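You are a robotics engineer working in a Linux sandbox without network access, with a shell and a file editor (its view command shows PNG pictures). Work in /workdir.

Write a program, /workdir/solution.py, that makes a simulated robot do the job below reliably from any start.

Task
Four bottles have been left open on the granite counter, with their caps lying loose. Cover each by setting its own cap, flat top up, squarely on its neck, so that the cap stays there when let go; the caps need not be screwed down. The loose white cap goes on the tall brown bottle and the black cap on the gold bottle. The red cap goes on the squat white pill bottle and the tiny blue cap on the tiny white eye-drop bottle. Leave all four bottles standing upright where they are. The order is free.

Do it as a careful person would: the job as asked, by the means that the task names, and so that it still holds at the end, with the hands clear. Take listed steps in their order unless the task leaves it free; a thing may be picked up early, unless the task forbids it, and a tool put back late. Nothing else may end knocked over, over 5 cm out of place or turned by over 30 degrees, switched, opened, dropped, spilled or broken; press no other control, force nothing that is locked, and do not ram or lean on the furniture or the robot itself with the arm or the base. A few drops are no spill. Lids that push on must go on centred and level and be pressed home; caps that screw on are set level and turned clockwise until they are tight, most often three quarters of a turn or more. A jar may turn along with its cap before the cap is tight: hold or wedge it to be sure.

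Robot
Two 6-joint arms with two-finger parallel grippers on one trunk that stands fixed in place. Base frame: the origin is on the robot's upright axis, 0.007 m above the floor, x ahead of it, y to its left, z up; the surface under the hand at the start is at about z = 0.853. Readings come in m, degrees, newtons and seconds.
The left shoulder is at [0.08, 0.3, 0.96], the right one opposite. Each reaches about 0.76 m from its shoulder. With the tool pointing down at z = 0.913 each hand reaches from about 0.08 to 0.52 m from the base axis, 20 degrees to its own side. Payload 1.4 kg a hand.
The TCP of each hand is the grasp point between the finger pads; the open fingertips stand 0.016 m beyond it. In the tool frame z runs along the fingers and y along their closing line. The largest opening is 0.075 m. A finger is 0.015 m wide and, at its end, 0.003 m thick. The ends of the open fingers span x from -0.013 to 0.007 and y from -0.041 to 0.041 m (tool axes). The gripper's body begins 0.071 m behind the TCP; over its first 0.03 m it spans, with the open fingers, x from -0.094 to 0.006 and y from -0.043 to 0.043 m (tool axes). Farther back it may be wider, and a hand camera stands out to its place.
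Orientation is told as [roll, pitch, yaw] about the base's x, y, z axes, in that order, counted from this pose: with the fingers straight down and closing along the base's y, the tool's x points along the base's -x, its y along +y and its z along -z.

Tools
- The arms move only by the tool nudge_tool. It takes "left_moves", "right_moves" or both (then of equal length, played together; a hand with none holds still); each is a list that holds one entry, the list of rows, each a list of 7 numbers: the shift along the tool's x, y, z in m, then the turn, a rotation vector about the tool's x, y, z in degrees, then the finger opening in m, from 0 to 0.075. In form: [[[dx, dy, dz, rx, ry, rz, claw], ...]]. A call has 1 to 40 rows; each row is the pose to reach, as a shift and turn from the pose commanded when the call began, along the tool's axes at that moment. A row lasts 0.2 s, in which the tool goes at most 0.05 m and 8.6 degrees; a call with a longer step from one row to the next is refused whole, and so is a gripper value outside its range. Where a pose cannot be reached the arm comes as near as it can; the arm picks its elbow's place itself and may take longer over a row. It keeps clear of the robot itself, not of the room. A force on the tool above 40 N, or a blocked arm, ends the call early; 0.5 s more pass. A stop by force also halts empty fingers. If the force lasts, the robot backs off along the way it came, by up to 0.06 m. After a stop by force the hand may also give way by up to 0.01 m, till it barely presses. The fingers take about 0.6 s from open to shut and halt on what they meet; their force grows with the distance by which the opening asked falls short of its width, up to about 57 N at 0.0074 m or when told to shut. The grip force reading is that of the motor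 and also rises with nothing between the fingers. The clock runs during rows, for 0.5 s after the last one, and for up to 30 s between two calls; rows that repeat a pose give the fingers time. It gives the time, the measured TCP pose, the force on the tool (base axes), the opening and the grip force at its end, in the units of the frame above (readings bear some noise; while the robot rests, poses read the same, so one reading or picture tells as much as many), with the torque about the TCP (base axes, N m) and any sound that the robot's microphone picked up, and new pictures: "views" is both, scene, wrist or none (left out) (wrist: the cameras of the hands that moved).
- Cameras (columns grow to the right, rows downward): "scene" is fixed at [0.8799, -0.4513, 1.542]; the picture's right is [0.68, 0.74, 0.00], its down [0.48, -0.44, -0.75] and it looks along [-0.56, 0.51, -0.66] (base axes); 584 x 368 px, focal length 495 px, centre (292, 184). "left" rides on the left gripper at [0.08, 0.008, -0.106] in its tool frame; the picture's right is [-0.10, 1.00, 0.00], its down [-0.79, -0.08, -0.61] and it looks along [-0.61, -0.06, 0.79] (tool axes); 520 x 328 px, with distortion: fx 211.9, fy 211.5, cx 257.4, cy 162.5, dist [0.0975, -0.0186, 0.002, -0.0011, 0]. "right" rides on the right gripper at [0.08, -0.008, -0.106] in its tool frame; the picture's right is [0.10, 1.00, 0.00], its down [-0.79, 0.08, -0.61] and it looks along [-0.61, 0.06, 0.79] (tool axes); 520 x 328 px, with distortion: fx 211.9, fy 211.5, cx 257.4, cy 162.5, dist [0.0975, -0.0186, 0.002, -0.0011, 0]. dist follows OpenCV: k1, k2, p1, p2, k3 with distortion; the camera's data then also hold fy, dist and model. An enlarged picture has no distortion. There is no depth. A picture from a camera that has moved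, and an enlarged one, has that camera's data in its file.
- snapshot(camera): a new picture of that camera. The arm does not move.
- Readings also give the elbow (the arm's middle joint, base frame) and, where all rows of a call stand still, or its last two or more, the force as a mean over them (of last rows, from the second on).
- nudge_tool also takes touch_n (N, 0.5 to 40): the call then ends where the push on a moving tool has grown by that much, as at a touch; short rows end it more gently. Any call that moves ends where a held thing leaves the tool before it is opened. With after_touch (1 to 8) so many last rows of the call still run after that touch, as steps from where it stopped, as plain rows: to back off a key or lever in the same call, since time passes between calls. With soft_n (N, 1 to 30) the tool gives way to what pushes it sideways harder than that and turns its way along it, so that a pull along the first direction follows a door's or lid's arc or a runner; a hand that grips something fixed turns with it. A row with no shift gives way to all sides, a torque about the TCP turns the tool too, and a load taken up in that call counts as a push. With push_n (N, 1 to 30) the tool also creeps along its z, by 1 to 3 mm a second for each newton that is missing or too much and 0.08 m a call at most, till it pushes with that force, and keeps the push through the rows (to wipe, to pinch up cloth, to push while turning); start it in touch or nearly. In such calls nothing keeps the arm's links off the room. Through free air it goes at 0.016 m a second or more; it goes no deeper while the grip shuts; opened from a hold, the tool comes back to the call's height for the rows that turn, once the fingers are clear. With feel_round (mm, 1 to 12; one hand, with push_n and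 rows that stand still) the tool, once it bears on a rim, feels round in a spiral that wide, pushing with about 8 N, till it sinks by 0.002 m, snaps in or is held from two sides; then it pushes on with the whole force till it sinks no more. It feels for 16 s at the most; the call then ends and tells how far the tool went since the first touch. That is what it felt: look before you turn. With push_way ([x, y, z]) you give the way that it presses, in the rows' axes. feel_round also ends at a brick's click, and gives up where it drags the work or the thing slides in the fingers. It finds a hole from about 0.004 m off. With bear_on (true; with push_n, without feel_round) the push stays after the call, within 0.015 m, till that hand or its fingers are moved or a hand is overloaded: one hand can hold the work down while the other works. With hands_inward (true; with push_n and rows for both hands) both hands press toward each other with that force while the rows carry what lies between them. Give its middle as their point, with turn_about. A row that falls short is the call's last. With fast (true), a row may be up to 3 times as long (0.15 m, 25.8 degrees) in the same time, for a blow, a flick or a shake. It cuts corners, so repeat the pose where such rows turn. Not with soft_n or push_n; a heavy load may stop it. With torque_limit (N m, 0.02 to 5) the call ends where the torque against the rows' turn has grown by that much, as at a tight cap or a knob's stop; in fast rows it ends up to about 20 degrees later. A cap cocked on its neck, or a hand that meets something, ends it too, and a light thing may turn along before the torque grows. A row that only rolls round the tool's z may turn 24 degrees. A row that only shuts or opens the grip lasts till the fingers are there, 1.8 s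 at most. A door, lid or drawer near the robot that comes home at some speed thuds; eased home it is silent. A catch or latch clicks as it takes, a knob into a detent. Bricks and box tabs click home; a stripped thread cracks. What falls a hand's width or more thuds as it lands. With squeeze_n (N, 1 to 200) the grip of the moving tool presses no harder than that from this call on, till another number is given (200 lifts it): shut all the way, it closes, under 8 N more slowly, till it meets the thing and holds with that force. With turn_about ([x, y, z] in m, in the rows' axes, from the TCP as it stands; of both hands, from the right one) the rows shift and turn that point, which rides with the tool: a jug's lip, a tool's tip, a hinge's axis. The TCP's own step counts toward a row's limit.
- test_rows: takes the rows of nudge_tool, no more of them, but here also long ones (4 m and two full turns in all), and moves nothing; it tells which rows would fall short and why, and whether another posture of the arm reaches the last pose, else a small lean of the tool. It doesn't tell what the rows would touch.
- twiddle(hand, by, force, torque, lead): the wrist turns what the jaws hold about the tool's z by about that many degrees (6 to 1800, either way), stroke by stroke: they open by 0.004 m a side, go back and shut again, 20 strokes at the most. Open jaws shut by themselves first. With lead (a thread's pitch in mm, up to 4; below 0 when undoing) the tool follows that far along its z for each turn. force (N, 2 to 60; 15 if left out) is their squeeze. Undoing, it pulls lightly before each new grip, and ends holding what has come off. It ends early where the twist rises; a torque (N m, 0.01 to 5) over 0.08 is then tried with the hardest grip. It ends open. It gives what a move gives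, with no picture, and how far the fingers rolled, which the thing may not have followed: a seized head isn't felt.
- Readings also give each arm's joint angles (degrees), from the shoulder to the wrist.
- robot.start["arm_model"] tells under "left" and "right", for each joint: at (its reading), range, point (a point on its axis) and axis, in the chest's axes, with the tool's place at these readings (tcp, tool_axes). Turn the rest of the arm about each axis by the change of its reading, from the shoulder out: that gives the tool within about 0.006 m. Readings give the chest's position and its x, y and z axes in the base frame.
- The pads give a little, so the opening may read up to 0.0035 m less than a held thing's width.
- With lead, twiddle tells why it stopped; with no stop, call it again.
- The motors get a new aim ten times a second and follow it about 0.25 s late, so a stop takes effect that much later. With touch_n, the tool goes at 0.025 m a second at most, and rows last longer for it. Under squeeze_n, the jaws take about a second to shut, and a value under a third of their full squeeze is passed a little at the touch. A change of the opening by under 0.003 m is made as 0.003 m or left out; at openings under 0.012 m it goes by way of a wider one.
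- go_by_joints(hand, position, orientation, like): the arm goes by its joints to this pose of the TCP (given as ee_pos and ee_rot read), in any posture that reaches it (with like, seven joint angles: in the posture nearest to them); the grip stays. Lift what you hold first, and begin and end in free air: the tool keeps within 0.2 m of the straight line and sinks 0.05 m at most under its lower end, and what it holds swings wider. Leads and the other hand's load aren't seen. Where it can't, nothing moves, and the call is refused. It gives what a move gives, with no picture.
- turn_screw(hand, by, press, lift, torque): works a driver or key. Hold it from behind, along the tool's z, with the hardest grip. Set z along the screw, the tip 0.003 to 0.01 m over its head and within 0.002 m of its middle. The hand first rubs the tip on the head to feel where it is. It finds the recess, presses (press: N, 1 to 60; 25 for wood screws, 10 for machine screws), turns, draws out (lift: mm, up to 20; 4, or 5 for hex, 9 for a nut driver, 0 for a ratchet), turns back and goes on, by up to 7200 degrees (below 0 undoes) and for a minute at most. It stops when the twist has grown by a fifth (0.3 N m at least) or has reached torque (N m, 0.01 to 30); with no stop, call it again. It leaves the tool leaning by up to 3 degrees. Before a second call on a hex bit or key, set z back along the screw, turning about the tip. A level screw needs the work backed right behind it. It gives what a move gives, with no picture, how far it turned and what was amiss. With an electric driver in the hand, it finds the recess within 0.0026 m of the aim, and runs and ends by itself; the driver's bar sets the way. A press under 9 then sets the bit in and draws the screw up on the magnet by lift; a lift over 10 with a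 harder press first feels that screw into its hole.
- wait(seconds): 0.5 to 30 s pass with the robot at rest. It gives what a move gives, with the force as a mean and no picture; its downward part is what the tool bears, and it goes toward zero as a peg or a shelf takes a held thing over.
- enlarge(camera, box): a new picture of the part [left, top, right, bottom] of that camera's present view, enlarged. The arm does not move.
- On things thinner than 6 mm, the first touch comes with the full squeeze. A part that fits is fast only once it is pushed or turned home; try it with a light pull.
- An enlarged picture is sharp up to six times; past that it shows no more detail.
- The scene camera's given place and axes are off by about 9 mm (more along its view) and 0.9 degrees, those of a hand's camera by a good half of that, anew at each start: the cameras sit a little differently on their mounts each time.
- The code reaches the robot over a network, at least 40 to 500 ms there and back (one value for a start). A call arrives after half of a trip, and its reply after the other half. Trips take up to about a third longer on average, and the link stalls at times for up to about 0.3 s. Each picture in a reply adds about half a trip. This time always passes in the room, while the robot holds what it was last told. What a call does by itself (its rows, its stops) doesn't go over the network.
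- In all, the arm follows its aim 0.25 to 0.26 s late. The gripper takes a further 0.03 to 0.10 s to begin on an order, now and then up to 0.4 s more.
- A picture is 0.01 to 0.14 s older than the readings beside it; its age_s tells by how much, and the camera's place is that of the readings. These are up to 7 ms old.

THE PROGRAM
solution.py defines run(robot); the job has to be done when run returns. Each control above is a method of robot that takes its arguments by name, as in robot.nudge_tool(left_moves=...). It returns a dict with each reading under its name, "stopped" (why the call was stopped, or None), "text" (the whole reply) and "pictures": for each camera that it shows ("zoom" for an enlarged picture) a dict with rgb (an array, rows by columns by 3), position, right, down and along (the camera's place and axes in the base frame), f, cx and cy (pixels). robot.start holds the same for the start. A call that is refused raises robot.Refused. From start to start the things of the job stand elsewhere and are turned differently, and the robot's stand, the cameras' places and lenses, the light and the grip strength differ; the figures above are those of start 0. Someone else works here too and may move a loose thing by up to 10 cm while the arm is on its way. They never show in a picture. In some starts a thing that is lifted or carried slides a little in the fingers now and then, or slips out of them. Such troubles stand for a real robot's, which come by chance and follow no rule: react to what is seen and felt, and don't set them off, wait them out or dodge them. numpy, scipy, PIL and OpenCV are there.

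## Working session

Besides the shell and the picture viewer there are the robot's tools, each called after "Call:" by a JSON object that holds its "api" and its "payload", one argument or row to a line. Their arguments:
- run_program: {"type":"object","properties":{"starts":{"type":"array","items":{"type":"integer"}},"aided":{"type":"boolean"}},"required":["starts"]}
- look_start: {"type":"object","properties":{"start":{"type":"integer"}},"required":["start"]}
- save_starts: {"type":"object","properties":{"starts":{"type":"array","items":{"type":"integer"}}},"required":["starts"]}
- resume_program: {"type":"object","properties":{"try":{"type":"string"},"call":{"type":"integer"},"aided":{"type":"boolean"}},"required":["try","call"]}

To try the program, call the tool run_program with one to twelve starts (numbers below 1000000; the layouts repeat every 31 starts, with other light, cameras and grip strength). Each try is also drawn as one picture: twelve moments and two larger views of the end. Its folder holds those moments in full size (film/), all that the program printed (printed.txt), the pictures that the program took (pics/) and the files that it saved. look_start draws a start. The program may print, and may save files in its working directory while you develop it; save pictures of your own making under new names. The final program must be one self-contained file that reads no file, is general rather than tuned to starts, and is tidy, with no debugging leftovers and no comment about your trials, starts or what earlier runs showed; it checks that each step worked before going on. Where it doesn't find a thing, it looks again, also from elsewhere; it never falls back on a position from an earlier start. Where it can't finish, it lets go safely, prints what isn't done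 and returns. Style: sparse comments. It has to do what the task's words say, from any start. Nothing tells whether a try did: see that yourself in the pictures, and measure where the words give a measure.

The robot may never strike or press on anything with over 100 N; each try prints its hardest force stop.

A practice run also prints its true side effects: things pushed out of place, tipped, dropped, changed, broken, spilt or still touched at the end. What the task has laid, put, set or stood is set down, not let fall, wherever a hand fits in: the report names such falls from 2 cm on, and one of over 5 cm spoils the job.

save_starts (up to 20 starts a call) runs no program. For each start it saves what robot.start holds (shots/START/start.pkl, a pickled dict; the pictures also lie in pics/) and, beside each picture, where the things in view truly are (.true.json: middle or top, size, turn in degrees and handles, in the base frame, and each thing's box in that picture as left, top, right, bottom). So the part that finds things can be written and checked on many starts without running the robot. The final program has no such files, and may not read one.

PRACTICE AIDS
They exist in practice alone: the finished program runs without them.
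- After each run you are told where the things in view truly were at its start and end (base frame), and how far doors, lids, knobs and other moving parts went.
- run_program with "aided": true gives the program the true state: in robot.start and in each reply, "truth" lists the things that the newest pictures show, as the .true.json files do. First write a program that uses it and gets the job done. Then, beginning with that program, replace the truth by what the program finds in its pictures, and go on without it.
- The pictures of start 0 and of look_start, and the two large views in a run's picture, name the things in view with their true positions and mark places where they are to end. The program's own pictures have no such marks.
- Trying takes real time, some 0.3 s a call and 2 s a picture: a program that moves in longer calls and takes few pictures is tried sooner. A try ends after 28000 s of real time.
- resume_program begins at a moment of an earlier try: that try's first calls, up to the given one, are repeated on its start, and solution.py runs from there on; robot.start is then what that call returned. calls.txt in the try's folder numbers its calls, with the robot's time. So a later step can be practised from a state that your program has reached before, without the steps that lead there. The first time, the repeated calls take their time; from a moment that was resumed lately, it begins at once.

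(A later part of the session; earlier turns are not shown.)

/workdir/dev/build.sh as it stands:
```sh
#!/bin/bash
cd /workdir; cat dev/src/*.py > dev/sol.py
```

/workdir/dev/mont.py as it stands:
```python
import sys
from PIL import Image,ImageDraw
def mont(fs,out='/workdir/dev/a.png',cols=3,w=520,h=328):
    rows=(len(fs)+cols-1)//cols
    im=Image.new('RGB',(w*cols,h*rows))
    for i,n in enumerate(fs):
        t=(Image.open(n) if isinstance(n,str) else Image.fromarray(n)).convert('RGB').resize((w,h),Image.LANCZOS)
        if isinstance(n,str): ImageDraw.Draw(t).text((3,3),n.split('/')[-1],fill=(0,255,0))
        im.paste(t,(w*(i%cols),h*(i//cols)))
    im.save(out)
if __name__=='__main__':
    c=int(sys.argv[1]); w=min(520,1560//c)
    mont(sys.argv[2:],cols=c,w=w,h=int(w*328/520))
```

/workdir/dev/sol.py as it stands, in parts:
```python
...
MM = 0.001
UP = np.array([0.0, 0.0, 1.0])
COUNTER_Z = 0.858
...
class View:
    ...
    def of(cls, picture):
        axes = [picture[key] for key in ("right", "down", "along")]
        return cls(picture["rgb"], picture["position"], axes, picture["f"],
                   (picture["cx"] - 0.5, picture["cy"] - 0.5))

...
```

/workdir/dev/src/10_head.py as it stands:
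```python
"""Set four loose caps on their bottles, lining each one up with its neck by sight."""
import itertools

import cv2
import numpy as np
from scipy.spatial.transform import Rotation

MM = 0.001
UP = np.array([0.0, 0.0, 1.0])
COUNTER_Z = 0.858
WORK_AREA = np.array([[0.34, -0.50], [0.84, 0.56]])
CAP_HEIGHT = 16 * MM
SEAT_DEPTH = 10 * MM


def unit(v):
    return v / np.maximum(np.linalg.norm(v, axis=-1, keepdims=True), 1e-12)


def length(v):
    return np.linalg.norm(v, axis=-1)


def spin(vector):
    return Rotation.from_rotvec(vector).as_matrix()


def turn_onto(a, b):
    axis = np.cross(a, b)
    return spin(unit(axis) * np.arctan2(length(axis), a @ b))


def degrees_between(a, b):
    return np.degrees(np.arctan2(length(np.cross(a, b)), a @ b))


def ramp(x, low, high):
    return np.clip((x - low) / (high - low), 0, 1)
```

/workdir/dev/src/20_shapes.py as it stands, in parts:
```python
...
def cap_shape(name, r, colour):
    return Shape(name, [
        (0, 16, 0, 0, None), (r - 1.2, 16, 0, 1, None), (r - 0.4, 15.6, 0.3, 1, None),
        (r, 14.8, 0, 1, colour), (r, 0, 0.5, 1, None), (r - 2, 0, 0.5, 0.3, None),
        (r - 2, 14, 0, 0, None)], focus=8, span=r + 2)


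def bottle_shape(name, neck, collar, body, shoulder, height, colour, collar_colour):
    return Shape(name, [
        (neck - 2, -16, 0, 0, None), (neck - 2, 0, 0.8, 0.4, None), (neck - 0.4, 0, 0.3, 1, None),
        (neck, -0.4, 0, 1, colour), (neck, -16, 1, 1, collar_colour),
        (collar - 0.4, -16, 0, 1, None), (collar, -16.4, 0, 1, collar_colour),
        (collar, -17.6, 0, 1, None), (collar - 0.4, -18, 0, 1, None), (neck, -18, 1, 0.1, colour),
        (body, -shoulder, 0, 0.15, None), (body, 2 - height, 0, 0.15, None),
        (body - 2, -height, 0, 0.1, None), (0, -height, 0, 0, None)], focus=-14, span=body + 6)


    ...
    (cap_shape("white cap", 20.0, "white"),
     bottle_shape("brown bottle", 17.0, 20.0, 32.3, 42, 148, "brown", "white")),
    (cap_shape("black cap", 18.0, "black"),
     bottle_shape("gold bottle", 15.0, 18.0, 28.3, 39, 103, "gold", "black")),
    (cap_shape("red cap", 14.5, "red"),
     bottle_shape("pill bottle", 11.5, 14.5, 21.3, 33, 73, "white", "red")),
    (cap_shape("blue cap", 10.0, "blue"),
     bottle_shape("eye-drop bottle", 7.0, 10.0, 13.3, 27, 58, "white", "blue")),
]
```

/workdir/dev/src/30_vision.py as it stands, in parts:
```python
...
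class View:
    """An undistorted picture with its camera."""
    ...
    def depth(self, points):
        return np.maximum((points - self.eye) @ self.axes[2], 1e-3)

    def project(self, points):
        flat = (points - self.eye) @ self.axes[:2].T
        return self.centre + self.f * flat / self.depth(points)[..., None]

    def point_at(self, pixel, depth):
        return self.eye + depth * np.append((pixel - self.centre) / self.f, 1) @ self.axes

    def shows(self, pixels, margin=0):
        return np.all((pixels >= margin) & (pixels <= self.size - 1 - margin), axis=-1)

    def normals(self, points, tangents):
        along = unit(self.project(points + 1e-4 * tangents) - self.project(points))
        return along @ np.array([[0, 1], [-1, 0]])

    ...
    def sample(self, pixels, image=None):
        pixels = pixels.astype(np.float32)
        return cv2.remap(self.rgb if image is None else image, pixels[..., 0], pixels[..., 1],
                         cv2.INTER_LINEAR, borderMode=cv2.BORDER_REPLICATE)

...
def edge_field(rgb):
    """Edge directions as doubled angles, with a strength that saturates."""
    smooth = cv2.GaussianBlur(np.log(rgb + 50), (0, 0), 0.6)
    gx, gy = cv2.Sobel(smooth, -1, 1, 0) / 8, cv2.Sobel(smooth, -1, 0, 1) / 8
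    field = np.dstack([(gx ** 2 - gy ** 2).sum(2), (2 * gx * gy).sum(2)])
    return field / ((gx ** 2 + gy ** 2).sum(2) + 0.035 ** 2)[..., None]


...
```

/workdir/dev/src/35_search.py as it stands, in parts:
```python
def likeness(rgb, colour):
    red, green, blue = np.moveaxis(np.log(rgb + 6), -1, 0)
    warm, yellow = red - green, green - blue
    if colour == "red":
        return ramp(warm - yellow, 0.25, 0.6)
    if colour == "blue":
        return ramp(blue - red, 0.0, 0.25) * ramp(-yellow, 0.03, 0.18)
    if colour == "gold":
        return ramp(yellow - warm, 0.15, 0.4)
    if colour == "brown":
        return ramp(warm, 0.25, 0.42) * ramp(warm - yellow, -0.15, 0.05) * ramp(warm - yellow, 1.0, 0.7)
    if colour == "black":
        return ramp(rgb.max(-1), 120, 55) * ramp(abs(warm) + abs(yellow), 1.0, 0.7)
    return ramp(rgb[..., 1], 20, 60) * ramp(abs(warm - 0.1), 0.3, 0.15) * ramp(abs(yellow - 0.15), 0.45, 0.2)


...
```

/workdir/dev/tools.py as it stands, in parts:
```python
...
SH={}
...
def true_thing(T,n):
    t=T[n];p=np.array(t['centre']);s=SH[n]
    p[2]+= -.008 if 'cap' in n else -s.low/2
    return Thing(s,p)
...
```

View /workdir/start0/pics/000_scene.png

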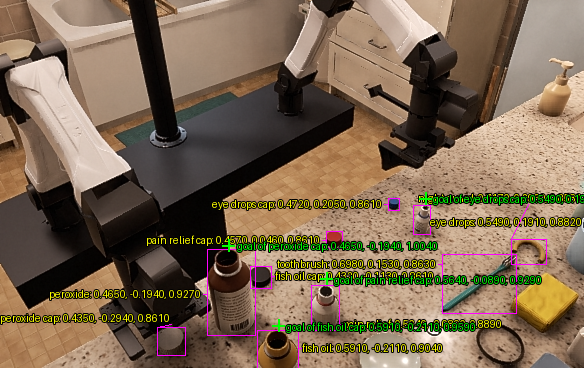

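```bash
cd /workdir; cat > dev/t1.py <<'E'
from tools import *
L=pickle.load(open('/workdir/runs/006_start5/log.pkl','rb'))
print([(i,l['tag'],l['cam']) for i,l in enumerate(L)])
ims=[np.ascontiguousarray(l['pic']['rgb'][::-1,::-1]) if l['cam']!='scene' else l['pic']['rgb'] for l in L[:12]]
mont(ims,cols=3)
E
cd dev; ./build.sh; python t1.py
```

```text
[(0, 'look eye drops cap', 'left'), (1, 'look eye drops cap', 'left'), (2, 'near eye drops cap', 'left'), (3, 'at eye drops cap', 'left'), (4, 'shut eye drops cap', 'left'), (5, 'up eye drops cap', 'left'), (6, 'under eye drops cap', 'left'), (7, 'hover eye drops', 'left'), (8, 'hover eye drops', 'left'), (9, 'gap0.012 eye drops', 'left'), (10, 'gap0.006 eye drops', 'left'), (11, 'gap0.003 eye drops', 'left'), (12, 'scene eye drops', 'scene'), (13, 'gap0.001 eye drops', 'left'), (14, 'gap-0.002 eye drops', 'left'), (15, 'gap-0.005 eye drops', 'left'), (16, 'gap-0.008 eye drops', 'left'), (17, 'gap-0.011 eye drops', 'left'), (18, 'open eye drops', 'left'), (19, 'away eye drops', 'left'), (20, 'look pain relief cap', 'left'), (21, 'look pain relief cap', 'left'), (22, 'near pain relief cap', 'left'), (23, 'at pain relief cap', 'left'), (24, 'shut pain relief cap', 'left'), (25, 'up pain relief cap', 'left'), (26, 'under pain relief cap', 'left'), (27, 'hover pain relief', 'left'), (28, 'hover pain relief', 'left'), (29, 'gap0.012 pain relief', 'left'), (30, 'gap0.006 pain relief', 'left'), (31, 'gap0.003 pain relief', 'left'), (32, 'scene pain relief', 'scene'), (33, 'gap0.001 pain relief', 'left'), (34, 'gap-0.002 pain relief', 'left'), (35, 'gap-0.005 pain relief', 'left'), (36, 'gap-0.008 pain relief', 'left'), (37, 'gap-0.011 pain relief', 'left'), (38, 'open pain relief', 'left'), (39, 'away pain relief', 'left'), (40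, 'look fish oil cap', 'right'), (41, 'look fish oil cap', 'right'), (42, 'near fish oil cap', 'right'), (43, 'at fish oil cap', 'right'), (44, 'shut fish oil cap', 'right'), (45, 'up fish oil cap', 'right'), (46, 'under fish oil cap', 'right'), (47, 'hover fish oil', 'right'), (48, 'hover fish oil', 'right'), (49, 'gap0.012 fish oil', 'right'), (50, 'gap0.006 fish oil', 'right'), (51, 'gap0.003 fish oil', 'right'), (52, 'scene fish oil', 'scene'), (53, 'gap0.001 fish oil', 'right'), (54, 'gap-0.002 fish oil', 'right'), (55, 'gap-0.005 fish oil', 'right'), (56, 'gap-0.008 fish oil', 'right'), (57, 'gap-0.011 fish oil', 'right'), (58, 'open fish oil', 'right'), (59, 'away fish oil', 'right'), (60, 'look peroxide cap', 'right'), (61, 'look peroxide cap', 'right'), (62, 'near peroxide cap', 'right'), (63, 'at peroxide cap', 'right'), (64, 'shut peroxide cap', 'right'), (65, 'up peroxide cap', 'right'), (66, 'under peroxide cap', 'right'), (67, 'hover peroxide', 'right'), (68, 'hover peroxide', 'right'), (69, 'gap0.012 peroxide', 'right'), (70, 'gap0.006 peroxide', 'right'), (71, 'gap0.003 peroxide', 'right'), (72, 'scene peroxide', 'scene'), (73, 'gap0.001 peroxide', 'right'), (74, 'gap-0.002 peroxide', 'right'), (75, 'gap-0.005 peroxide', 'right'), (76, 'gap-0.008 peroxide', 'right'), (77, 'gap-0.011 peroxide', 'right'), (78, 'open peroxide', 'right'), (79, 'away peroxide', 'right')]
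```

View /workdir/dev/a.png

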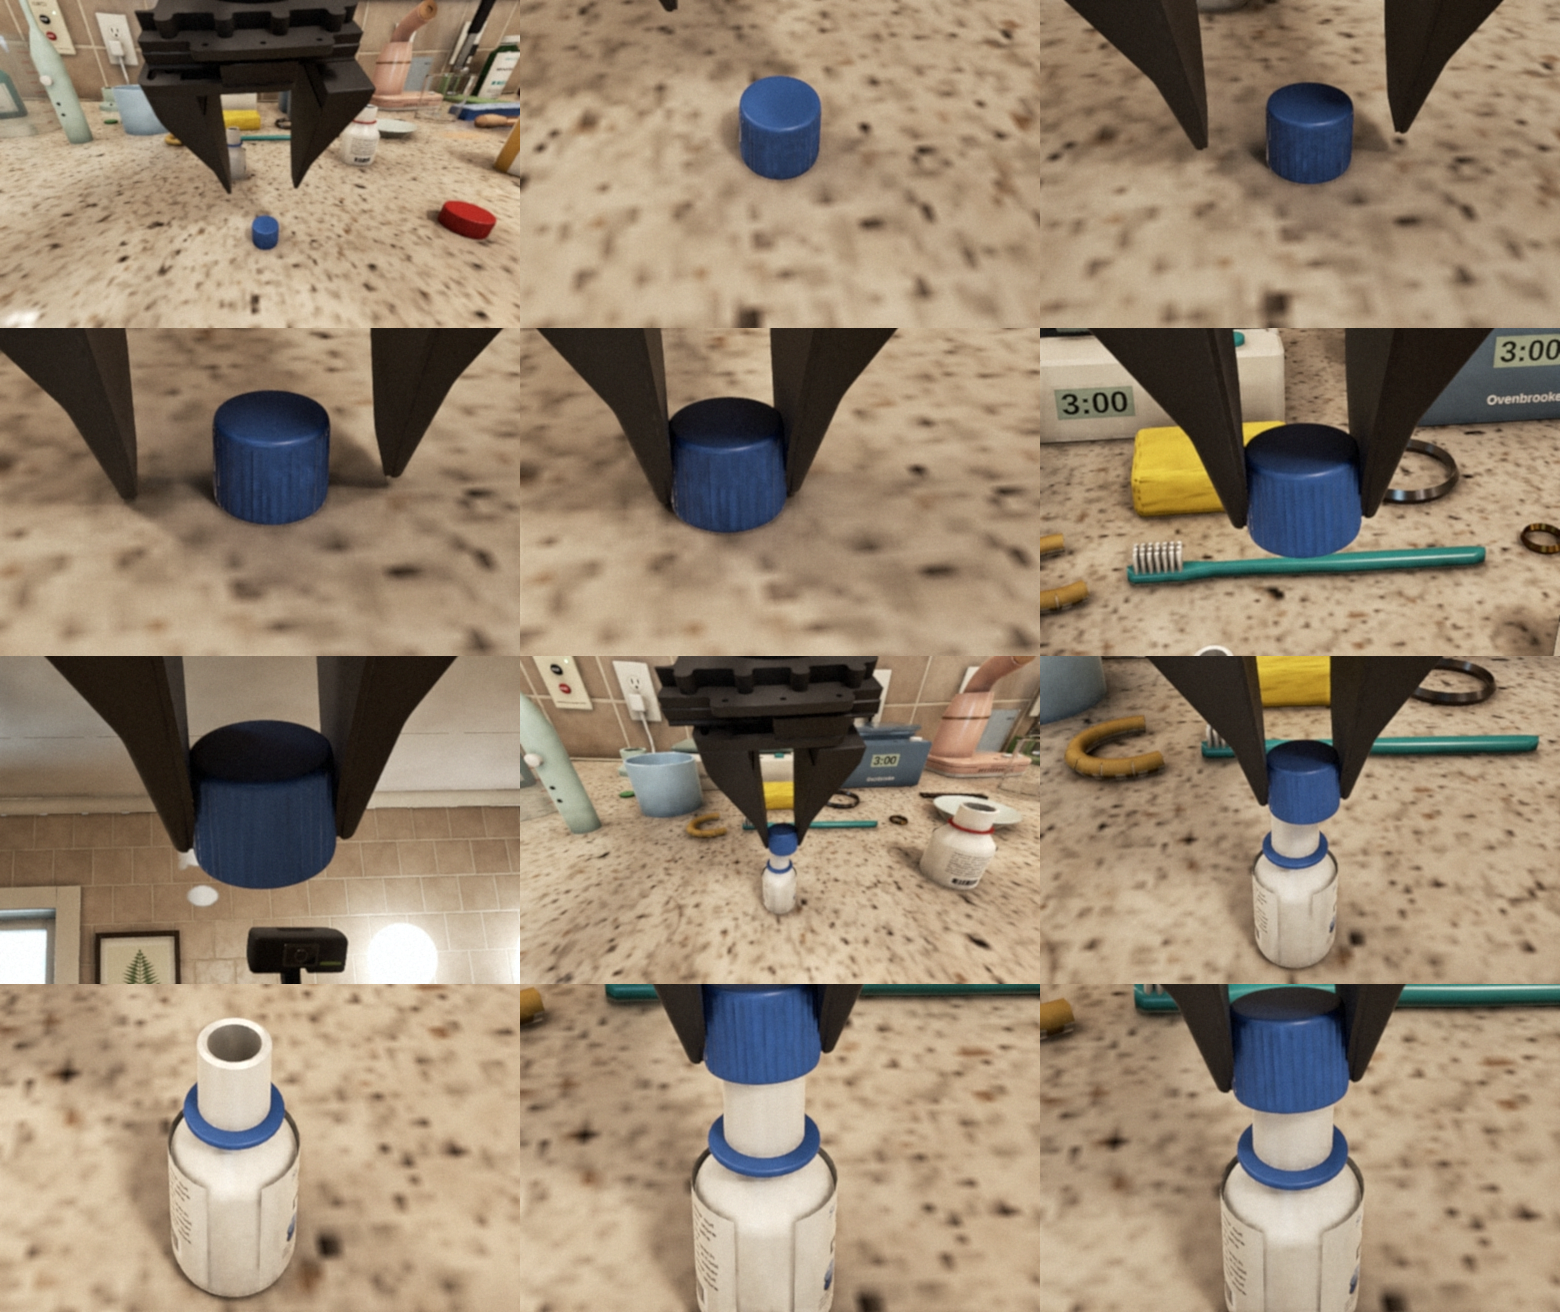

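```bash
cd /workdir/dev; cat > t1.py <<'E'
from tools import *
ims=[]
for f in sorted(glob.glob('/workdir/runs/007_*/log.pkl'))[:6]:
    L=pickle.load(open(f,'rb'))
    for l in L:
        if l['tag']=='tips':
            ims.append(np.ascontiguousarray(l['pic']['rgb'][::-1,::-1]));print(l['read'][l['cam']+'_width'],end=' ')
mont(ims,cols=4,w=390,h=246)
print({k:v for k,v in l['read'].items() if k not in('truth',)})
d=pickle.load(open('/workdir/shots/0/start.pkl','rb'))
print(d['arm_model']['left'])
print({k:v for k,v in d['pictures']['left'].items() if k!='rgb'})
E
python t1.py
```

```text
0.045 0.045 0.0449 0.0449 0.0449 0.0449 0.0451 0.0451 0.045 0.045 0.045 0.045 {'stopped': None, 'text': "clock: 6.0\nleft_ee_pos: [0.2799, 0.3408, 1.1172]\nleft_ee_rot: [-0.4, -29.4, -9.7]\nleft_force: [-1.0, 0.7, -2.1]\nleft_ft_torque: [-0.02, 0.02, -0.05]\nleft_width: 0.045\nleft_finger_force: 0.1\nleft_joint angles: [-15.5, -17.8, 0.0, 88.3, 82.6, 77.6, -22.4]\nleft_elbow: [0.002, 0.284, 1.2111]\nright_ee_pos: [0.2818, -0.3403, 1.1196]\nright_ee_rot: [-0.2, -30.1, 9.9]\nright_force: [0.1, 1.9, -0.5]\nright_ft_torque: [-0.04, -0.03, -0.09]\nright_width: 0.045\nright_finger_force: 0.2\nright_joint angles: [-15.0, -17.9, 0.0, 88.0, 82.1, 78.0, -21.9]\nright_elbow: [0.0012, -0.2839, 1.2111]\nright joints allow a turn about the tool's z of: [160.0, -100.0]\nchest position: [0.0001, 0.0002, 0.9601]\nchest axes: [[1.0, 0.0, 0.0], [0.0, 1.0, 0.0], [0.0, 0.0, 1.0]]", 'clock': 6.0, 'left_ee_pos': [0.2799, 0.3408, 1.1172], 'left_ee_rot': [-0.4, -29.4, -9.7], 'left_force': [-1.0, 0.7, -2.1], 'left_ft_torque': [-0.02, 0.02, -0.05], 'left_width': 0.045, 'left_finger_force': 0.1, 'left_joint angles': [-15.5, -17.8, 0.0, 88.3, 82.6, 77.6, -22.4], 'left_elbow': [0.002, 0.284, 1.2111], 'right_ee_pos':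 [0.2818, -0.3403, 1.1196], 'right_ee_rot': [-0.2, -30.1, 9.9], 'right_force': [0.1, 1.9, -0.5], 'right_ft_torque': [-0.04, -0.03, -0.09], 'right_width': 0.045, 'right_finger_force': 0.2, 'right_joint angles': [-15.0, -17.9, 0.0, 88.0, 82.1, 78.0, -21.9], 'right_elbow': [0.0012, -0.2839, 1.2111], "right joints allow a turn about the tool's z of": [160.0, -100.0], 'chest position': [0.0001, 0.0002, 0.9601], 'chest axes': [[1.0, 0.0, 0.0], [0.0, 1.0, 0.0], [0.0, 0.0, 1.0]]}
{'at': [-0.24, 26.53, 0.0, 92.96, 60.33, 90.5, -0.33], 'range': [[-148.0, 173.0], [-88.0, 118.0], [0.0, 0.0], [2.0, 175.0], [-88.0, 88.0], [2.0, 178.0], [-118.0, 118.0]], 'point': [[0.06, 0.3, -0.0409], [0.08, 0.3001, 0.0], [0.08, 0.3001, 0.0], [0.1979, 0.3005, 0.2362], [0.4407, 0.3015, 0.1678], [0.4804, 0.3017, 0.0939], [0.4411, 0.3019, 0.0585]], 'axis': [[0.0, 0.0, -1.0], [-0.0041, 1.0, 0.0], [0.0, 0.0, 0.0], [-0.0041, 1.0, 0.0], [-0.0041, 1.0, 0.0], [1.0, 0.0041, 0.0031], [-0.0031, -0.0088, 1.0]], 'slides': [False, False, False, False, False, False, False], 'tcp': [0.3975, 0.3031, -0.0726], 'tool_axes': [[-1.0, 0.0016, -0.0031], [0.0015, 1.0, 0.0088], [0.0031, 0.0088, -1.0]]}
{'position': array([0.32, 0.31, 0.99]), 'right': array([0.1 , 0.99, 0.01]), 'down': array([ 0.79, -0.08,  0.61]), 'along': array([ 0.61, -0.05, -0.79]), 'f': 211.9, 'cx': 257.4, 'cy': 162.5, 'fy': 211.5, 'dist': array([ 0.1 , -0.02,  0.  , -0.  ,  0.  ]), 'model': 'radial', 'age_s': 0.027}
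```

View /workdir/dev/a.png

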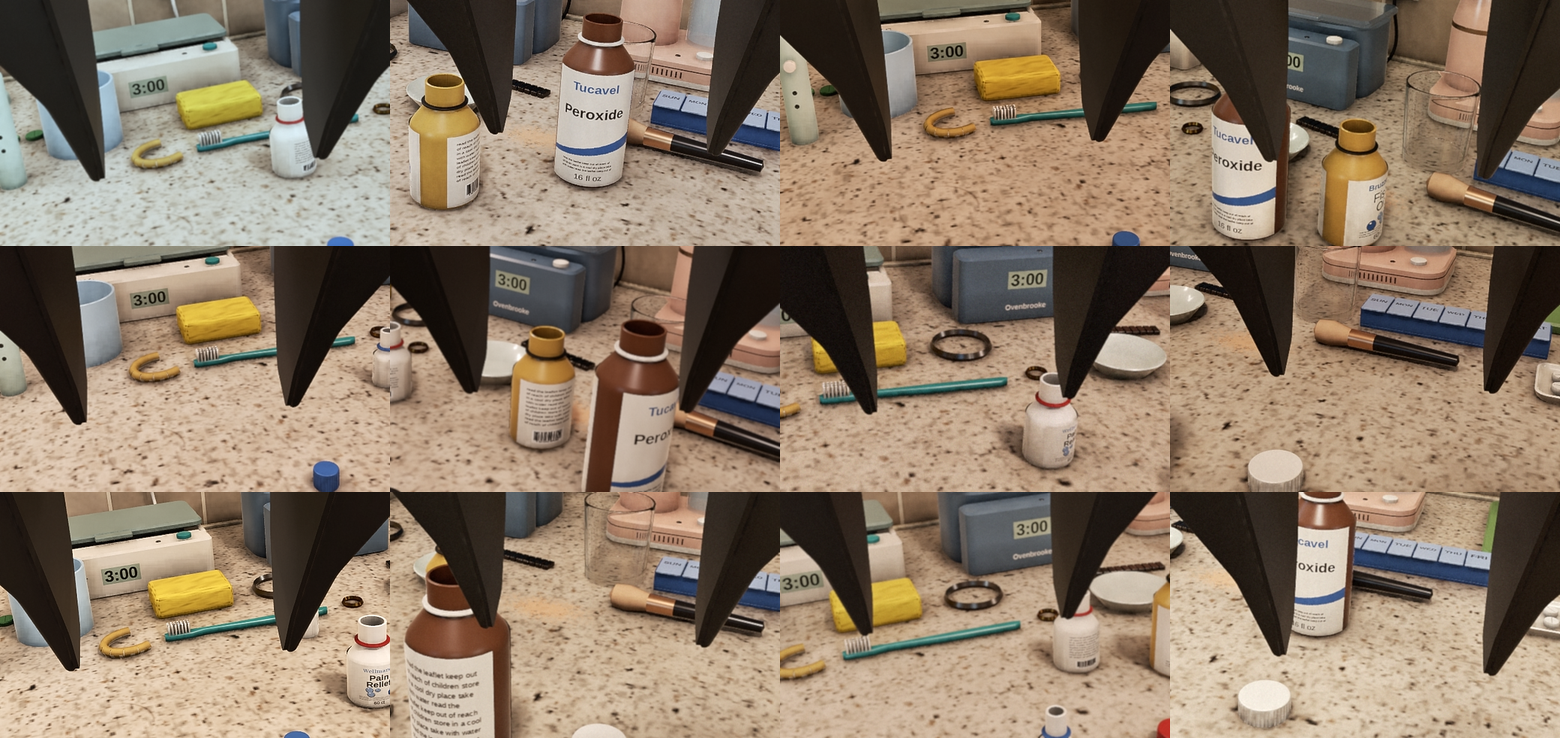

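```bash
cd /workdir/dev; python - <<'E'
import re
p='src/20_shapes.py';s=open(p).read()
s=s.replace('''(0, 16, 0, 0, None), (r - 1.2, 16, 0, 1, None), (r - 0.4, 15.6, 0.3, 1, None),
        (r, 14.8, 0, 1, colour), (r, 0, 0.5, 1, None), (r - 2, 0, 0.5, 0.3, None),
        (r - 2, 14, 0, 0, None)]''','''(0, 16, 0, 0, None), (r - 1.5, 16, 0, 1, None), (r - 0.45, 15.55, 0.3, 1, None),
        (r, 14.5, 0, 1, colour), (r, 0.4, 0, 1, None), (r - 0.4, 0, 0.5, 1, None),
        (r - 2, 0, 0.5, 0.3, None), (r - 2, 14, 0, 0, None)]''')
s=s.replace('''(neck - 0.4, 0, 0.3, 1, None),
        (neck, -0.4, 0, 1, colour), (neck, -16, 1, 1, collar_colour),
        (collar - 0.4, -16, 0, 1, None), (collar, -16.4, 0, 1, collar_colour),
        (collar, -17.6, 0, 1, None), (collar - 0.4, -18, 0, 1, None), (neck, -18, 1, 0.1, colour),''','''(neck - 0.3, 0, 0.3, 1, None),
        (neck, -0.3, 0, 1, colour), (neck, -15.7, 1, 1, collar_colour),
        (collar - 0.7, -15.7, 0, 1, None), (collar, -16.4, 0, 1, collar_colour),
        (collar, -17.4, 0, 1, None), (collar - 0.4, -17.8, 0, 1, None), (neck, -17.8, 1, 0.1, colour),''')
s=s.replace('17.0, 20.0, 32.3, 42, 148','17.0, 20.0, 32.4, 41.5, 148').replace('15.0, 18.0, 28.3, 39, 103','15.0, 17.85, 28.0, 38, 103').replace('11.5, 14.5, 21.3, 33, 73','11.5, 14.3, 21.1, 33, 73').replace('7.0, 10.0, 13.3, 27, 58','7.05, 9.83, 13.2, 27.3, 58')
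open(p,'w').write(s)
p='src/35_search.py';s=open(p).read()
s=s.replace("return ramp(rgb.max(-1), 120, 55) * ramp(abs(warm) + abs(yellow), 1.0, 0.7)","return ramp(rgb.max(-1), 120, 55) * ramp(np.ptp(rgb, axis=-1), 60, 35)")
open(p,'w').write(s)
E
cat > src/37_marks.py <<'E'
def find_fingertip(view, tip, outward):
    """The pixel where a dark, wedge-shaped finger ends, near where the tip is expected."""
    expected = view.project(tip)
    out = view.project(tip + MM * outward) - expected
    back = np.array([-out[1], out[0]]) * np.sign(out[0])
    wedge = np.array([(-1.5, 0.5), (-0.8, 0), (0.8, 0), (1.5, 0.5), (10.5, 20), (-1.5, 20)]) @ [out, back]
    half = int(9 * length(out))
    mask = np.zeros((2 * half + 1,) * 2, np.float32)
    cv2.fillPoly(mask, [np.round(wedge + half).astype(np.int32)], 1)
    kernel = cv2.GaussianBlur(mask, (0, 0), 4) - cv2.GaussianBlur(mask, (0, 0), 1)
    score = cv2.filter2D(np.log(view.rgb.max(2) + 10), -1, kernel - kernel.mean())
    rows, columns = np.indices(score.shape)
    score[np.hypot(columns - expected[0], rows - expected[1]) > 18 * length(out)] = -np.inf
    return np.array(np.unravel_index(score.argmax(), score.shape)[::-1], float)


def find_counter_edge(view, things):
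    """A point on the counter's front edge and the way inward: the first long line before the things."""
    field = cv2.GaussianBlur(edge_field(view.rgb), (0, 0), 0.7)
    places = np.array([thing.origin for thing in things])
    middle = np.append(places[:, :2].mean(0), COUNTER_Z)
    lines = []
    for angle in np.radians(np.arange(-15, 15.1, 0.25)):
        inward, along = spin(angle * UP).T[:2]
        foremost = ((places - middle) @ inward).min()
        starts = middle + np.outer(np.arange(foremost - 0.2, foremost - 0.015, MM), inward)
        points = starts[:, None] + np.outer(np.linspace(-0.35, 0.35, 140), along)
        pixels = view.project(points)
        x, y = np.moveaxis(view.normals(points, along), -1, 0)
        agree = (view.sample(pixels, field) * np.dstack([x ** 2 - y ** 2, 2 * x * y])).sum(2)
        shown = view.shows(pixels, 2)
        scores = (agree * shown).sum(1) / np.maximum(shown.sum(1), 70)
        lines += [(score, start, inward) for score, start in zip(scores, starts)]
    best = max(line[0] for line in lines)
    nearest = min(length(start - middle) for score, start, _ in lines if score >= 0.7 * best)
    return max((line for line in lines if length(line[1] - middle) < nearest + 4 * MM),
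               key=lambda line: line[0])[1:]


E
./build.sh; cat > t1.py <<'E'
from tools import *
import time
FLIP=np.diag([-1.,1,-1])
ims=[];ims2=[];D=[]
for f in sorted(glob.glob('/workdir/runs/007_*/log.pkl')):
    L=pickle.load(open(f,'rb'))
    for l in L:
        if l['tag']=='tips':
            h=l['cam'];r=l['read'];p=np.array(r[h+'_ee_pos']);R=Rotation.from_euler('xyz',r[h+'_ee_rot'],degrees=True).as_matrix()@FLIP
            v=View.of(l['pic']);w=r[h+'_width']
            v=View(v.rgb,R.T@(v.eye-p),v.axes@R,v.f,v.centre)
            tips=np.array([[0.0,s*(w/2+.0015),.016] for s in (1,-1)])
            px=[find_fingertip(v,t,np.array([0,np.sign(t[1]),0])) for t in tips]
            seen=np.array([v.point_at(u,v.depth(t)) for u,t in zip(px,tips)])
            k=length(tips[0]-tips[1])/length(seen[0]-seen[1])
            eye=tips.mean(0)-k*(seen.mean(0)-v.eye)
            d=unit(seen[0]-seen[1])
            print(f[-16:-8],h,(v.eye*1000).round(1),(v.axes@(eye-v.eye)*1000).round(1),np.degrees(d@v.axes[1]-v.axes[1][1]).round(2),v.axes.round(3).ravel() if len(D)<2 else '');D.append(v.axes@(eye-v.eye)*1000)
            im=l['pic']['rgb'].copy()
            for u in px: cv2.circle(im,tuple(map(int,u)),2,(0,255,0),-1)
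            ims.append(im)
        if l['tag']=='full':
            v=View.of(l['pic']);T=l['truth'];th=[true_thing(T,n) for n in SH]
            t0=time.time();a,n=find_counter_edge(v,th)
            print('edge',a,n,[round((t.origin-a)@n,3) for t in th[1::2]],round(time.time()-t0,1))
            im=l['pic']['rgb'].copy()
            for s in np.linspace(-.35,.35,30): cv2.circle(im,tuple(map(int,v.project(a+s*np.cross(UP,n)).round())),1,(0,255,0),-1)
            ims2.append(im)
print(np.mean(D,0),np.std(D,0))
mont(ims2,cols=4,w=390,h=246)
E
python t1.py
```

```text
edge [ 0.42 -0.04  0.86] [ 1.   -0.08  0.  ] [np.float64(0.098), np.float64(0.079), np.float64(0.09), np.float64(0.09)] 0.7
7_start1 left [  79.     6.9 -107.1] [ 4.7  4.6 12.8] -0.64 [-0.1   0.99  0.   -0.79 -0.08 -0.61 -0.61 -0.06  0.79]
7_start1 right [  78.5   -7.9 -106.1] [ 6.5 -4.1 20. ] -7.5 [ 0.1   0.99  0.   -0.79  0.08 -0.61 -0.61  0.06  0.79]
edge [ 0.41 -0.05  0.86] [ 0.99 -0.11  0.  ] [np.float64(0.096), np.float64(0.073), np.float64(0.081), np.float64(0.077)] 0.7
_start10 left [  79.     7.  -107.2] [4.9 1.7 5.9] -0.42 
_start10 right [  79.3   -7.9 -107. ] [2.  6.5 3.8] 1.26 
edge [ 0.43 -0.08  0.86] [ 0.99 -0.1   0.  ] [np.float64(0.079), np.float64(0.059), np.float64(0.069), np.float64(0.07)] 0.7
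_start14 left [  78.8    7.1 -107.4] [-0.7  5.6  5.5] 0.13 
_start14 right [  78.6   -7.8 -106.1] [-1.4  3.2  7. ] 0.13 
edge [0.4  0.1  0.86] [1.   0.07 0.  ] [np.float64(0.08), np.float64(0.06), np.float64(0.071), np.float64(0.072)] 0.7
_start16 left [  74.4    6.4 -101.4] [  0.4   4.9 -15.4] 0.79 
_start16 right [  78.8   -7.8 -105.9] [ 4.4 -0.5  3.6] -0.09 
edge [ 0.44 -0.02  0.86] [ 1.   -0.08  0.  ] [np.float64(0.1), np.float64(0.077), np.float64(0.086), np.float64(0.084)] 0.7
_start19 left [  78.6    6.9 -107.4] [-1.3  5.   8.4] -0.21 
_start19 right [  79.2   -8.1 -106.2] [2.8 1.2 6.4] 0.2 
edge [0.43 0.06 0.86] [1.   0.05 0.  ] [np.float64(0.088), np.float64(0.065), np.float64(0.073), np.float64(0.072)] 0.7
_start21 left [  79.3    7.2 -107.2] [-0.6 -0.8 -4. ] 0.28 
_start21 right [  78.9   -7.8 -106.1] [4.4 7.7 3.3] 0.34 
edge [ 0.44 -0.03  0.86] [ 0.99 -0.1   0.  ] [np.float64(0.074), np.float64(0.056), np.float64(0.067), np.float64(0.07)] 0.7
_start27 left [  78.9    7.  -107.4] [ 2.3  5.8 17.1] -0.07 
_start27 right [  78.9   -7.8 -106. ] [ 0.7  3.7 -0.7] 0.52 
edge [0.39 0.04 0.86] [ 1.   -0.03  0.  ] [np.float64(0.099), np.float64(0.081), np.float64(0.092), np.float64(0.093)] 0.7
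7_start3 left [  79.     7.3 -107.3] [0.8 4.8 4.2] -0.15 
7_start3 right [  78.9   -7.9 -105.9] [-3.7  4.6  9.5] -2.71 
edge [0.39 0.06 0.86] [0.99 0.11 0.  ] [np.float64(0.101), np.float64(0.082), np.float64(0.093), np.float64(0.095)] 0.7
_start35 left [  79.     7.2 -107.4] [3.  0.7 9.8] -0.03 
_start35 right [  78.8   -7.9 -106.4] [-0.7  4.1 18.1] -0.63 
edge [0.38 0.07 0.86] [1.   0.09 0.  ] [np.float64(0.098), np.float64(0.077), np.float64(0.086), np.float64(0.086)] 0.7
_start38 left [  78.8    7.3 -107.5] [ 0.4  4.  10. ] -0.42 
_start38 right [  78.9   -8.  -106.2] [0.7 4.5 2.9] 0.39 
edge [0.44 0.09 0.86] [1.  0.1 0. ] [np.float64(0.077), np.float64(0.057), np.float64(0.067), np.float64(0.068)] 0.7
7_start6 left [  78.8    6.8 -107.5] [-0.7  5.5  7.1] 0.34 
7_start6 right [  78.9   -7.8 -106.2] [ 3.1 -0.4  0.8] 0.19 
edge [ 0.41 -0.06  0.86] [ 1.   -0.06  0.  ] [np.float64(0.072), np.float64(0.055), np.float64(0.068), np.float64(0.071)] 0.7
7_start8 left [  79.1    7.3 -107.3] [13.6  5.7  9.5] -0.04 
7_start8 right [  79.1   -8.  -105.9] [ 0.7 -1.2  6.4] -6.47 
[1.93 3.2  6.33] [3.42 2.88 7.17]
```

View /workdir/dev/a.png

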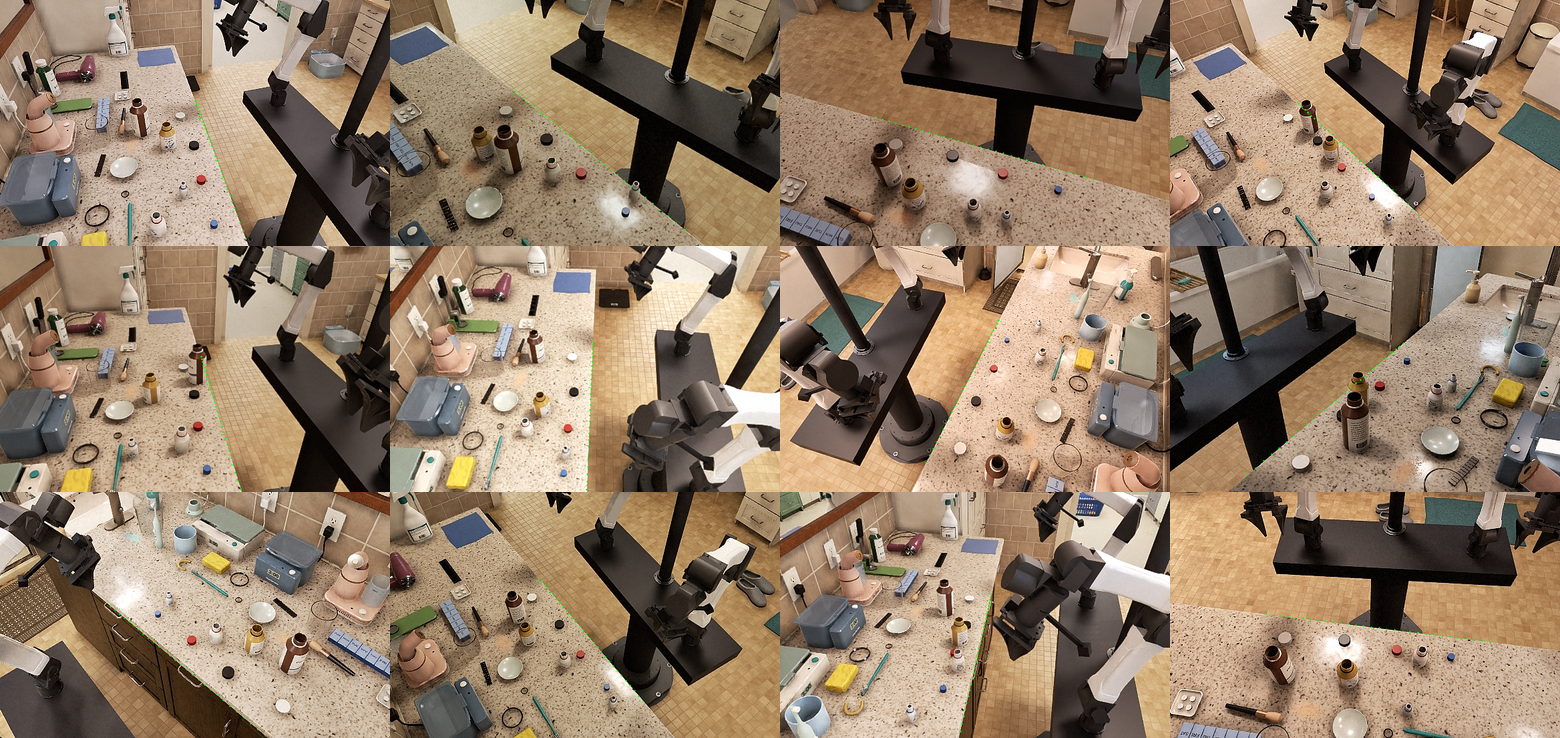

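```bash
cd /workdir/dev; sed -i 's/^mont(ims2.*/mont([ims[i] for i in (1,3,6,12,15,17,22,23,0)],cols=3)/' t1.py; python t1.py >/dev/null; python - <<'E'
import pickle,numpy as np
from scipy.spatial.transform import Rotation
FLIP=np.diag([-1.,1,-1])
for s in range(0,40):
    r=pickle.load(open(f'/workdir/shots/{s}/start.pkl','rb'))
    o=[]
    for h in ('left','right'):
        p=np.array(r[h+'_ee_pos']);R=Rotation.from_euler('xyz',r[h+'_ee_rot'],degrees=True).as_matrix()@FLIP
        o.append(str((R.T@(r['pictures'][h]['position']-p)*1000).round(0))+' %.0f'%r['pictures'][h]['f'])
    print(s,*o,end=' | ' if s%2==0 else '\n')
E
```

```text
0 [  79.    7. -107.] 212 [  79.   -8. -106.] 212 | 1 [  79.    7. -107.] 212 [  79.   -8. -106.] 212
2 [  79.    7. -107.] 212 [  79.   -8. -106.] 212 | 3 [  79.    7. -107.] 212 [  79.   -8. -106.] 212
4 [  79.    7. -107.] 212 [  79.   -8. -106.] 212 | 5 [  79.    7. -107.] 212 [  79.   -8. -106.] 212
6 [  79.    7. -107.] 212 [  79.   -8. -106.] 212 | 7 [  79.    7. -107.] 212 [  79.   -8. -106.] 212
8 [  79.    7. -107.] 212 [  79.   -8. -106.] 212 | 9 [  77.    7. -104.] 212 [  79.   -8. -106.] 212
10 [  79.    7. -107.] 212 [  79.   -8. -106.] 212 | 11 [  79.    7. -107.] 212 [  79.   -8. -106.] 212
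12 [  79.    7. -107.] 212 [  79.   -8. -106.] 212 | 13 [  79.    7. -107.] 212 [  79.   -8. -106.] 212
14 [  79.    7. -107.] 212 [  79.   -8. -106.] 212 | 15 [  79.    7. -107.] 212 [  79.   -8. -106.] 212
16 [  75.    7. -102.] 212 [  79.   -8. -106.] 212 | 17 [  79.    7. -107.] 212 [  79.   -8. -106.] 212
18 [  79.    7. -107.] 212 [  79.   -8. -106.] 212 | 19 [  79.    7. -107.] 212 [  79.   -8. -106.] 212
20 [  79.    7. -107.] 212 [  79.   -8. -106.] 212 | 21 [  79.    7. -107.] 212 [  79.   -8. -106.] 212
22 [  79.    7. -107.] 212 [  80.   -8. -105.] 212 | 23 [  79.    7. -107.] 212 [  79.   -8. -106.] 212
24 [  79.    7. -107.] 212 [  79.   -8. -106.] 212 | 25 [  79.    7. -107.] 212 [  79.   -8. -106.] 212
26 [  79.    7. -107.] 212 [  79.   -8. -106.] 212 | 27 [  79.    7. -107.] 212 [  79.   -8. -106.] 212
28 [  79.    7. -107.] 212 [  79.   -8. -106.] 212 | 29 [  79.    7. -107.] 212 [  79.   -8. -106.] 212
30 [  79.    7. -107.] 212 [  79.   -8. -106.] 212 | 31 [  79.    7. -107.] 212 [  79.   -8. -106.] 212
32 [  79.    7. -107.] 212 [  79.   -8. -107.] 212 | 33 [  79.    7. -107.] 212 [  79.   -8. -106.] 212
34 [  79.    7. -107.] 212 [  79.   -8. -106.] 212 | 35 [  79.    7. -107.] 212 [  79.   -8. -106.] 212
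36 [  79.    7. -107.] 212 [  79.   -8. -106.] 212 | 37 [  79.    7. -107.] 212 [  79.   -8. -106.] 212
38 [  79.    7. -107.] 212 [  79.   -8. -106.] 212 | 39 [  79.    7. -107.] 212 [  79.   -8. -106.] 212
```

View /workdir/dev/a.png

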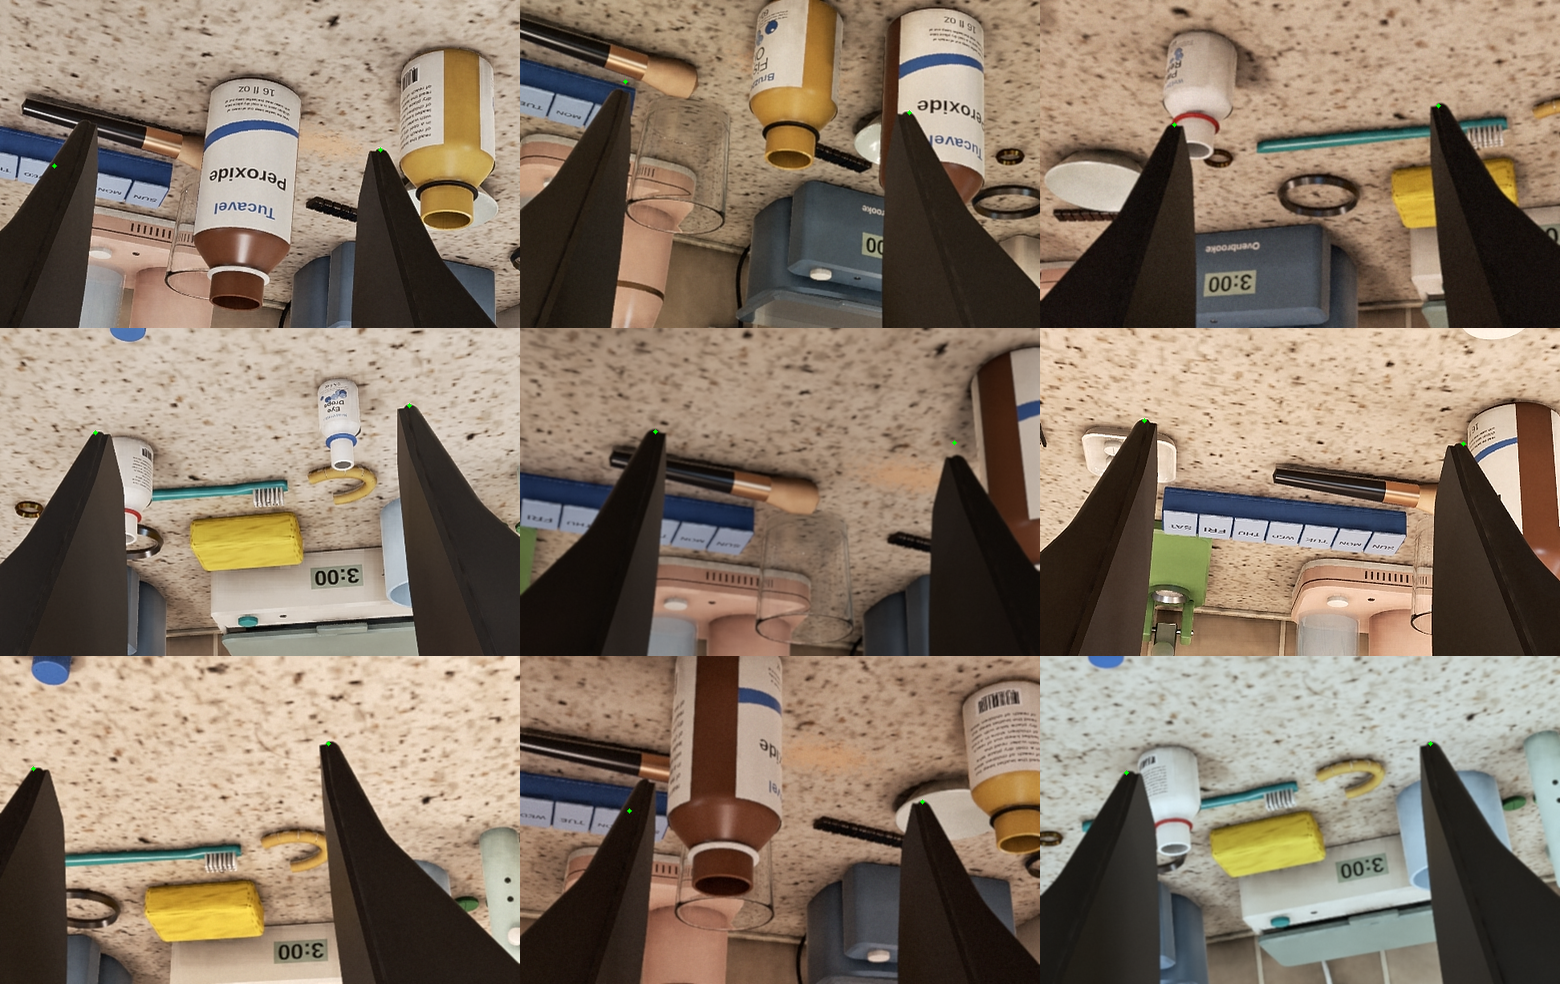

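```bash
cd /workdir/dev; python - <<'E'
p='src/37_marks.py';s=open(p).read()
i=s.index('def find_counter_edge')
s='''def find_fingertip(view, tip, outward):
    """The pixel where a dark, wedge-shaped finger ends, and how well its outline shows there."""
    expected = view.project(tip)
    out = view.project(tip + MM * outward) - expected
    back = np.array([-out[1], out[0]]) * np.sign(out[0])
    half = int(14 * length(out))
    model = np.full((2 * half + 1,) * 2, 255, np.uint8)
    cv2.fillPoly(model, [np.round(16 * (FINGER_END @ [out, back] + half)).astype(np.int32)], 0,
                 cv2.LINE_AA, 4)

    def slopes(image):
        image = cv2.GaussianBlur(image.astype(np.float32), (0, 0), 1.2)
        return np.dstack([cv2.Sobel(image, -1, 1, 0), cv2.Sobel(image, -1, 0, 1)]) / 8

    wanted, seen = slopes(model), slopes(np.log(view.rgb.max(2) + 20))
    seen /= np.hypot(length(seen), 0.05)[..., None]
    score = sum(cv2.filter2D(seen[..., k], -1, wanted[..., k]) for k in (0, 1)) / length(wanted).sum()
    rows, columns = np.indices(score.shape)
    score[np.hypot(columns - expected[0], rows - expected[1]) > 22 * length(out)] = 0
    return np.array(np.unravel_index(score.argmax(), score.shape)[::-1], float), score.max()


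'''+s[i:]
open(p,'w').write(s)
p='src/10_head.py';s=open(p).read()
s=s.replace("SEAT_DEPTH = 10 * MM\n","SEAT_DEPTH = 10 * MM\nFINGER_END = np.array([(-2.7, 30), (-2.7, 7.5), (-1.4, 0.6), (-0.7, 0), (0.7, 0), (1.4, 0.6), (14, 30)])\n")
open(p,'w').write(s)
s=open('t1.py').read()
s=s.replace("px=[find_fingertip(v,t,np.array([0,np.sign(t[1]),0])) for t in tips]","px,sc=zip(*[find_fingertip(v,t,np.array([0,np.sign(t[1]),0])) for t in tips])").replace("w/2+.0015","w/2+.0027").replace("[0.0,s*","[0.003,s*").replace("v.axes.round(3).ravel() if len(D)<2 else ''","np.round(sc,2)").replace("if l['tag']=='full'","if 0").replace("(v.eye*1000).round(1),","")
open('t1.py','w').write(s)
E
./build.sh; python t1.py
```

```text
7_start1 left [3.9 3.5 2.9] -0.29 [0.85 0.55]
7_start1 right [ 5.1 -0.7 -1. ] 1.93 [0.55 0.53]
_start10 left [ 4.2 -0.1 -2.6] 0.2 [0.83 0.59]
_start10 right [ 3.3  4.1 -2.5] -0.43 [0.43 0.66]
_start14 left [-1.4  4.4 -3.4] 0.36 [0.81 0.62]
_start14 right [-0.8  1.7 -2.3] -0.07 [0.62 0.75]
_start16 left [ -0.1   2.7 -20.2] 1.34 [0.77 0.67]
_start16 right [ 5.1 -2.3 -4.3] -0.33 [0.66 0.77]
_start19 left [-2.1  3.9 -1.3] -0.01 [0.71 0.54]
_start19 right [ 3.5 -0.4 -2.4] -0.01 [0.64 0.55]
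_start21 left [ -1.3  -2.7 -11.2] 0.98 [0.88 0.66]
_start21 right [ 5.   6.4 -5.1] 0.29 [0.66 0.72]
_start27 left [1.7 4.9 6.2] -0.3 [0.74 0.53]
_start27 right [ 1.3  1.4 -6.8] -0.4 [0.51 0.79]
7_start3 left [-0.1  3.2 -4.3] 0.29 [0.82 0.51]
7_start3 right [-3.3  1.1  3.8] -1.98 [0.58 0.6 ]
_start35 left [ 2.3 -0.8  0.6] 0.55 [0.84 0.54]
_start35 right [0.1 3.1 7.4] -0.59 [0.47 0.77]
_start38 left [-0.2  2.6  1.4] -0.39 [0.81 0.57]
_start38 right [ 1.4  3.2 -6.1] 0.16 [0.64 0.69]
7_start6 left [-1.2  4.3 -1.7] 0.57 [0.72 0.65]
7_start6 right [ 3.6 -2.  -7.7] 0.15 [0.64 0.79]
7_start8 left [12.8  3.6  0.5] 2.08 [0.77 0.52]
7_start8 right [-0.2 -0.2 -8.3] -1.14 [0.5  0.74]
[ 1.77  1.87 -2.85] [3.34 2.46 5.68]
```

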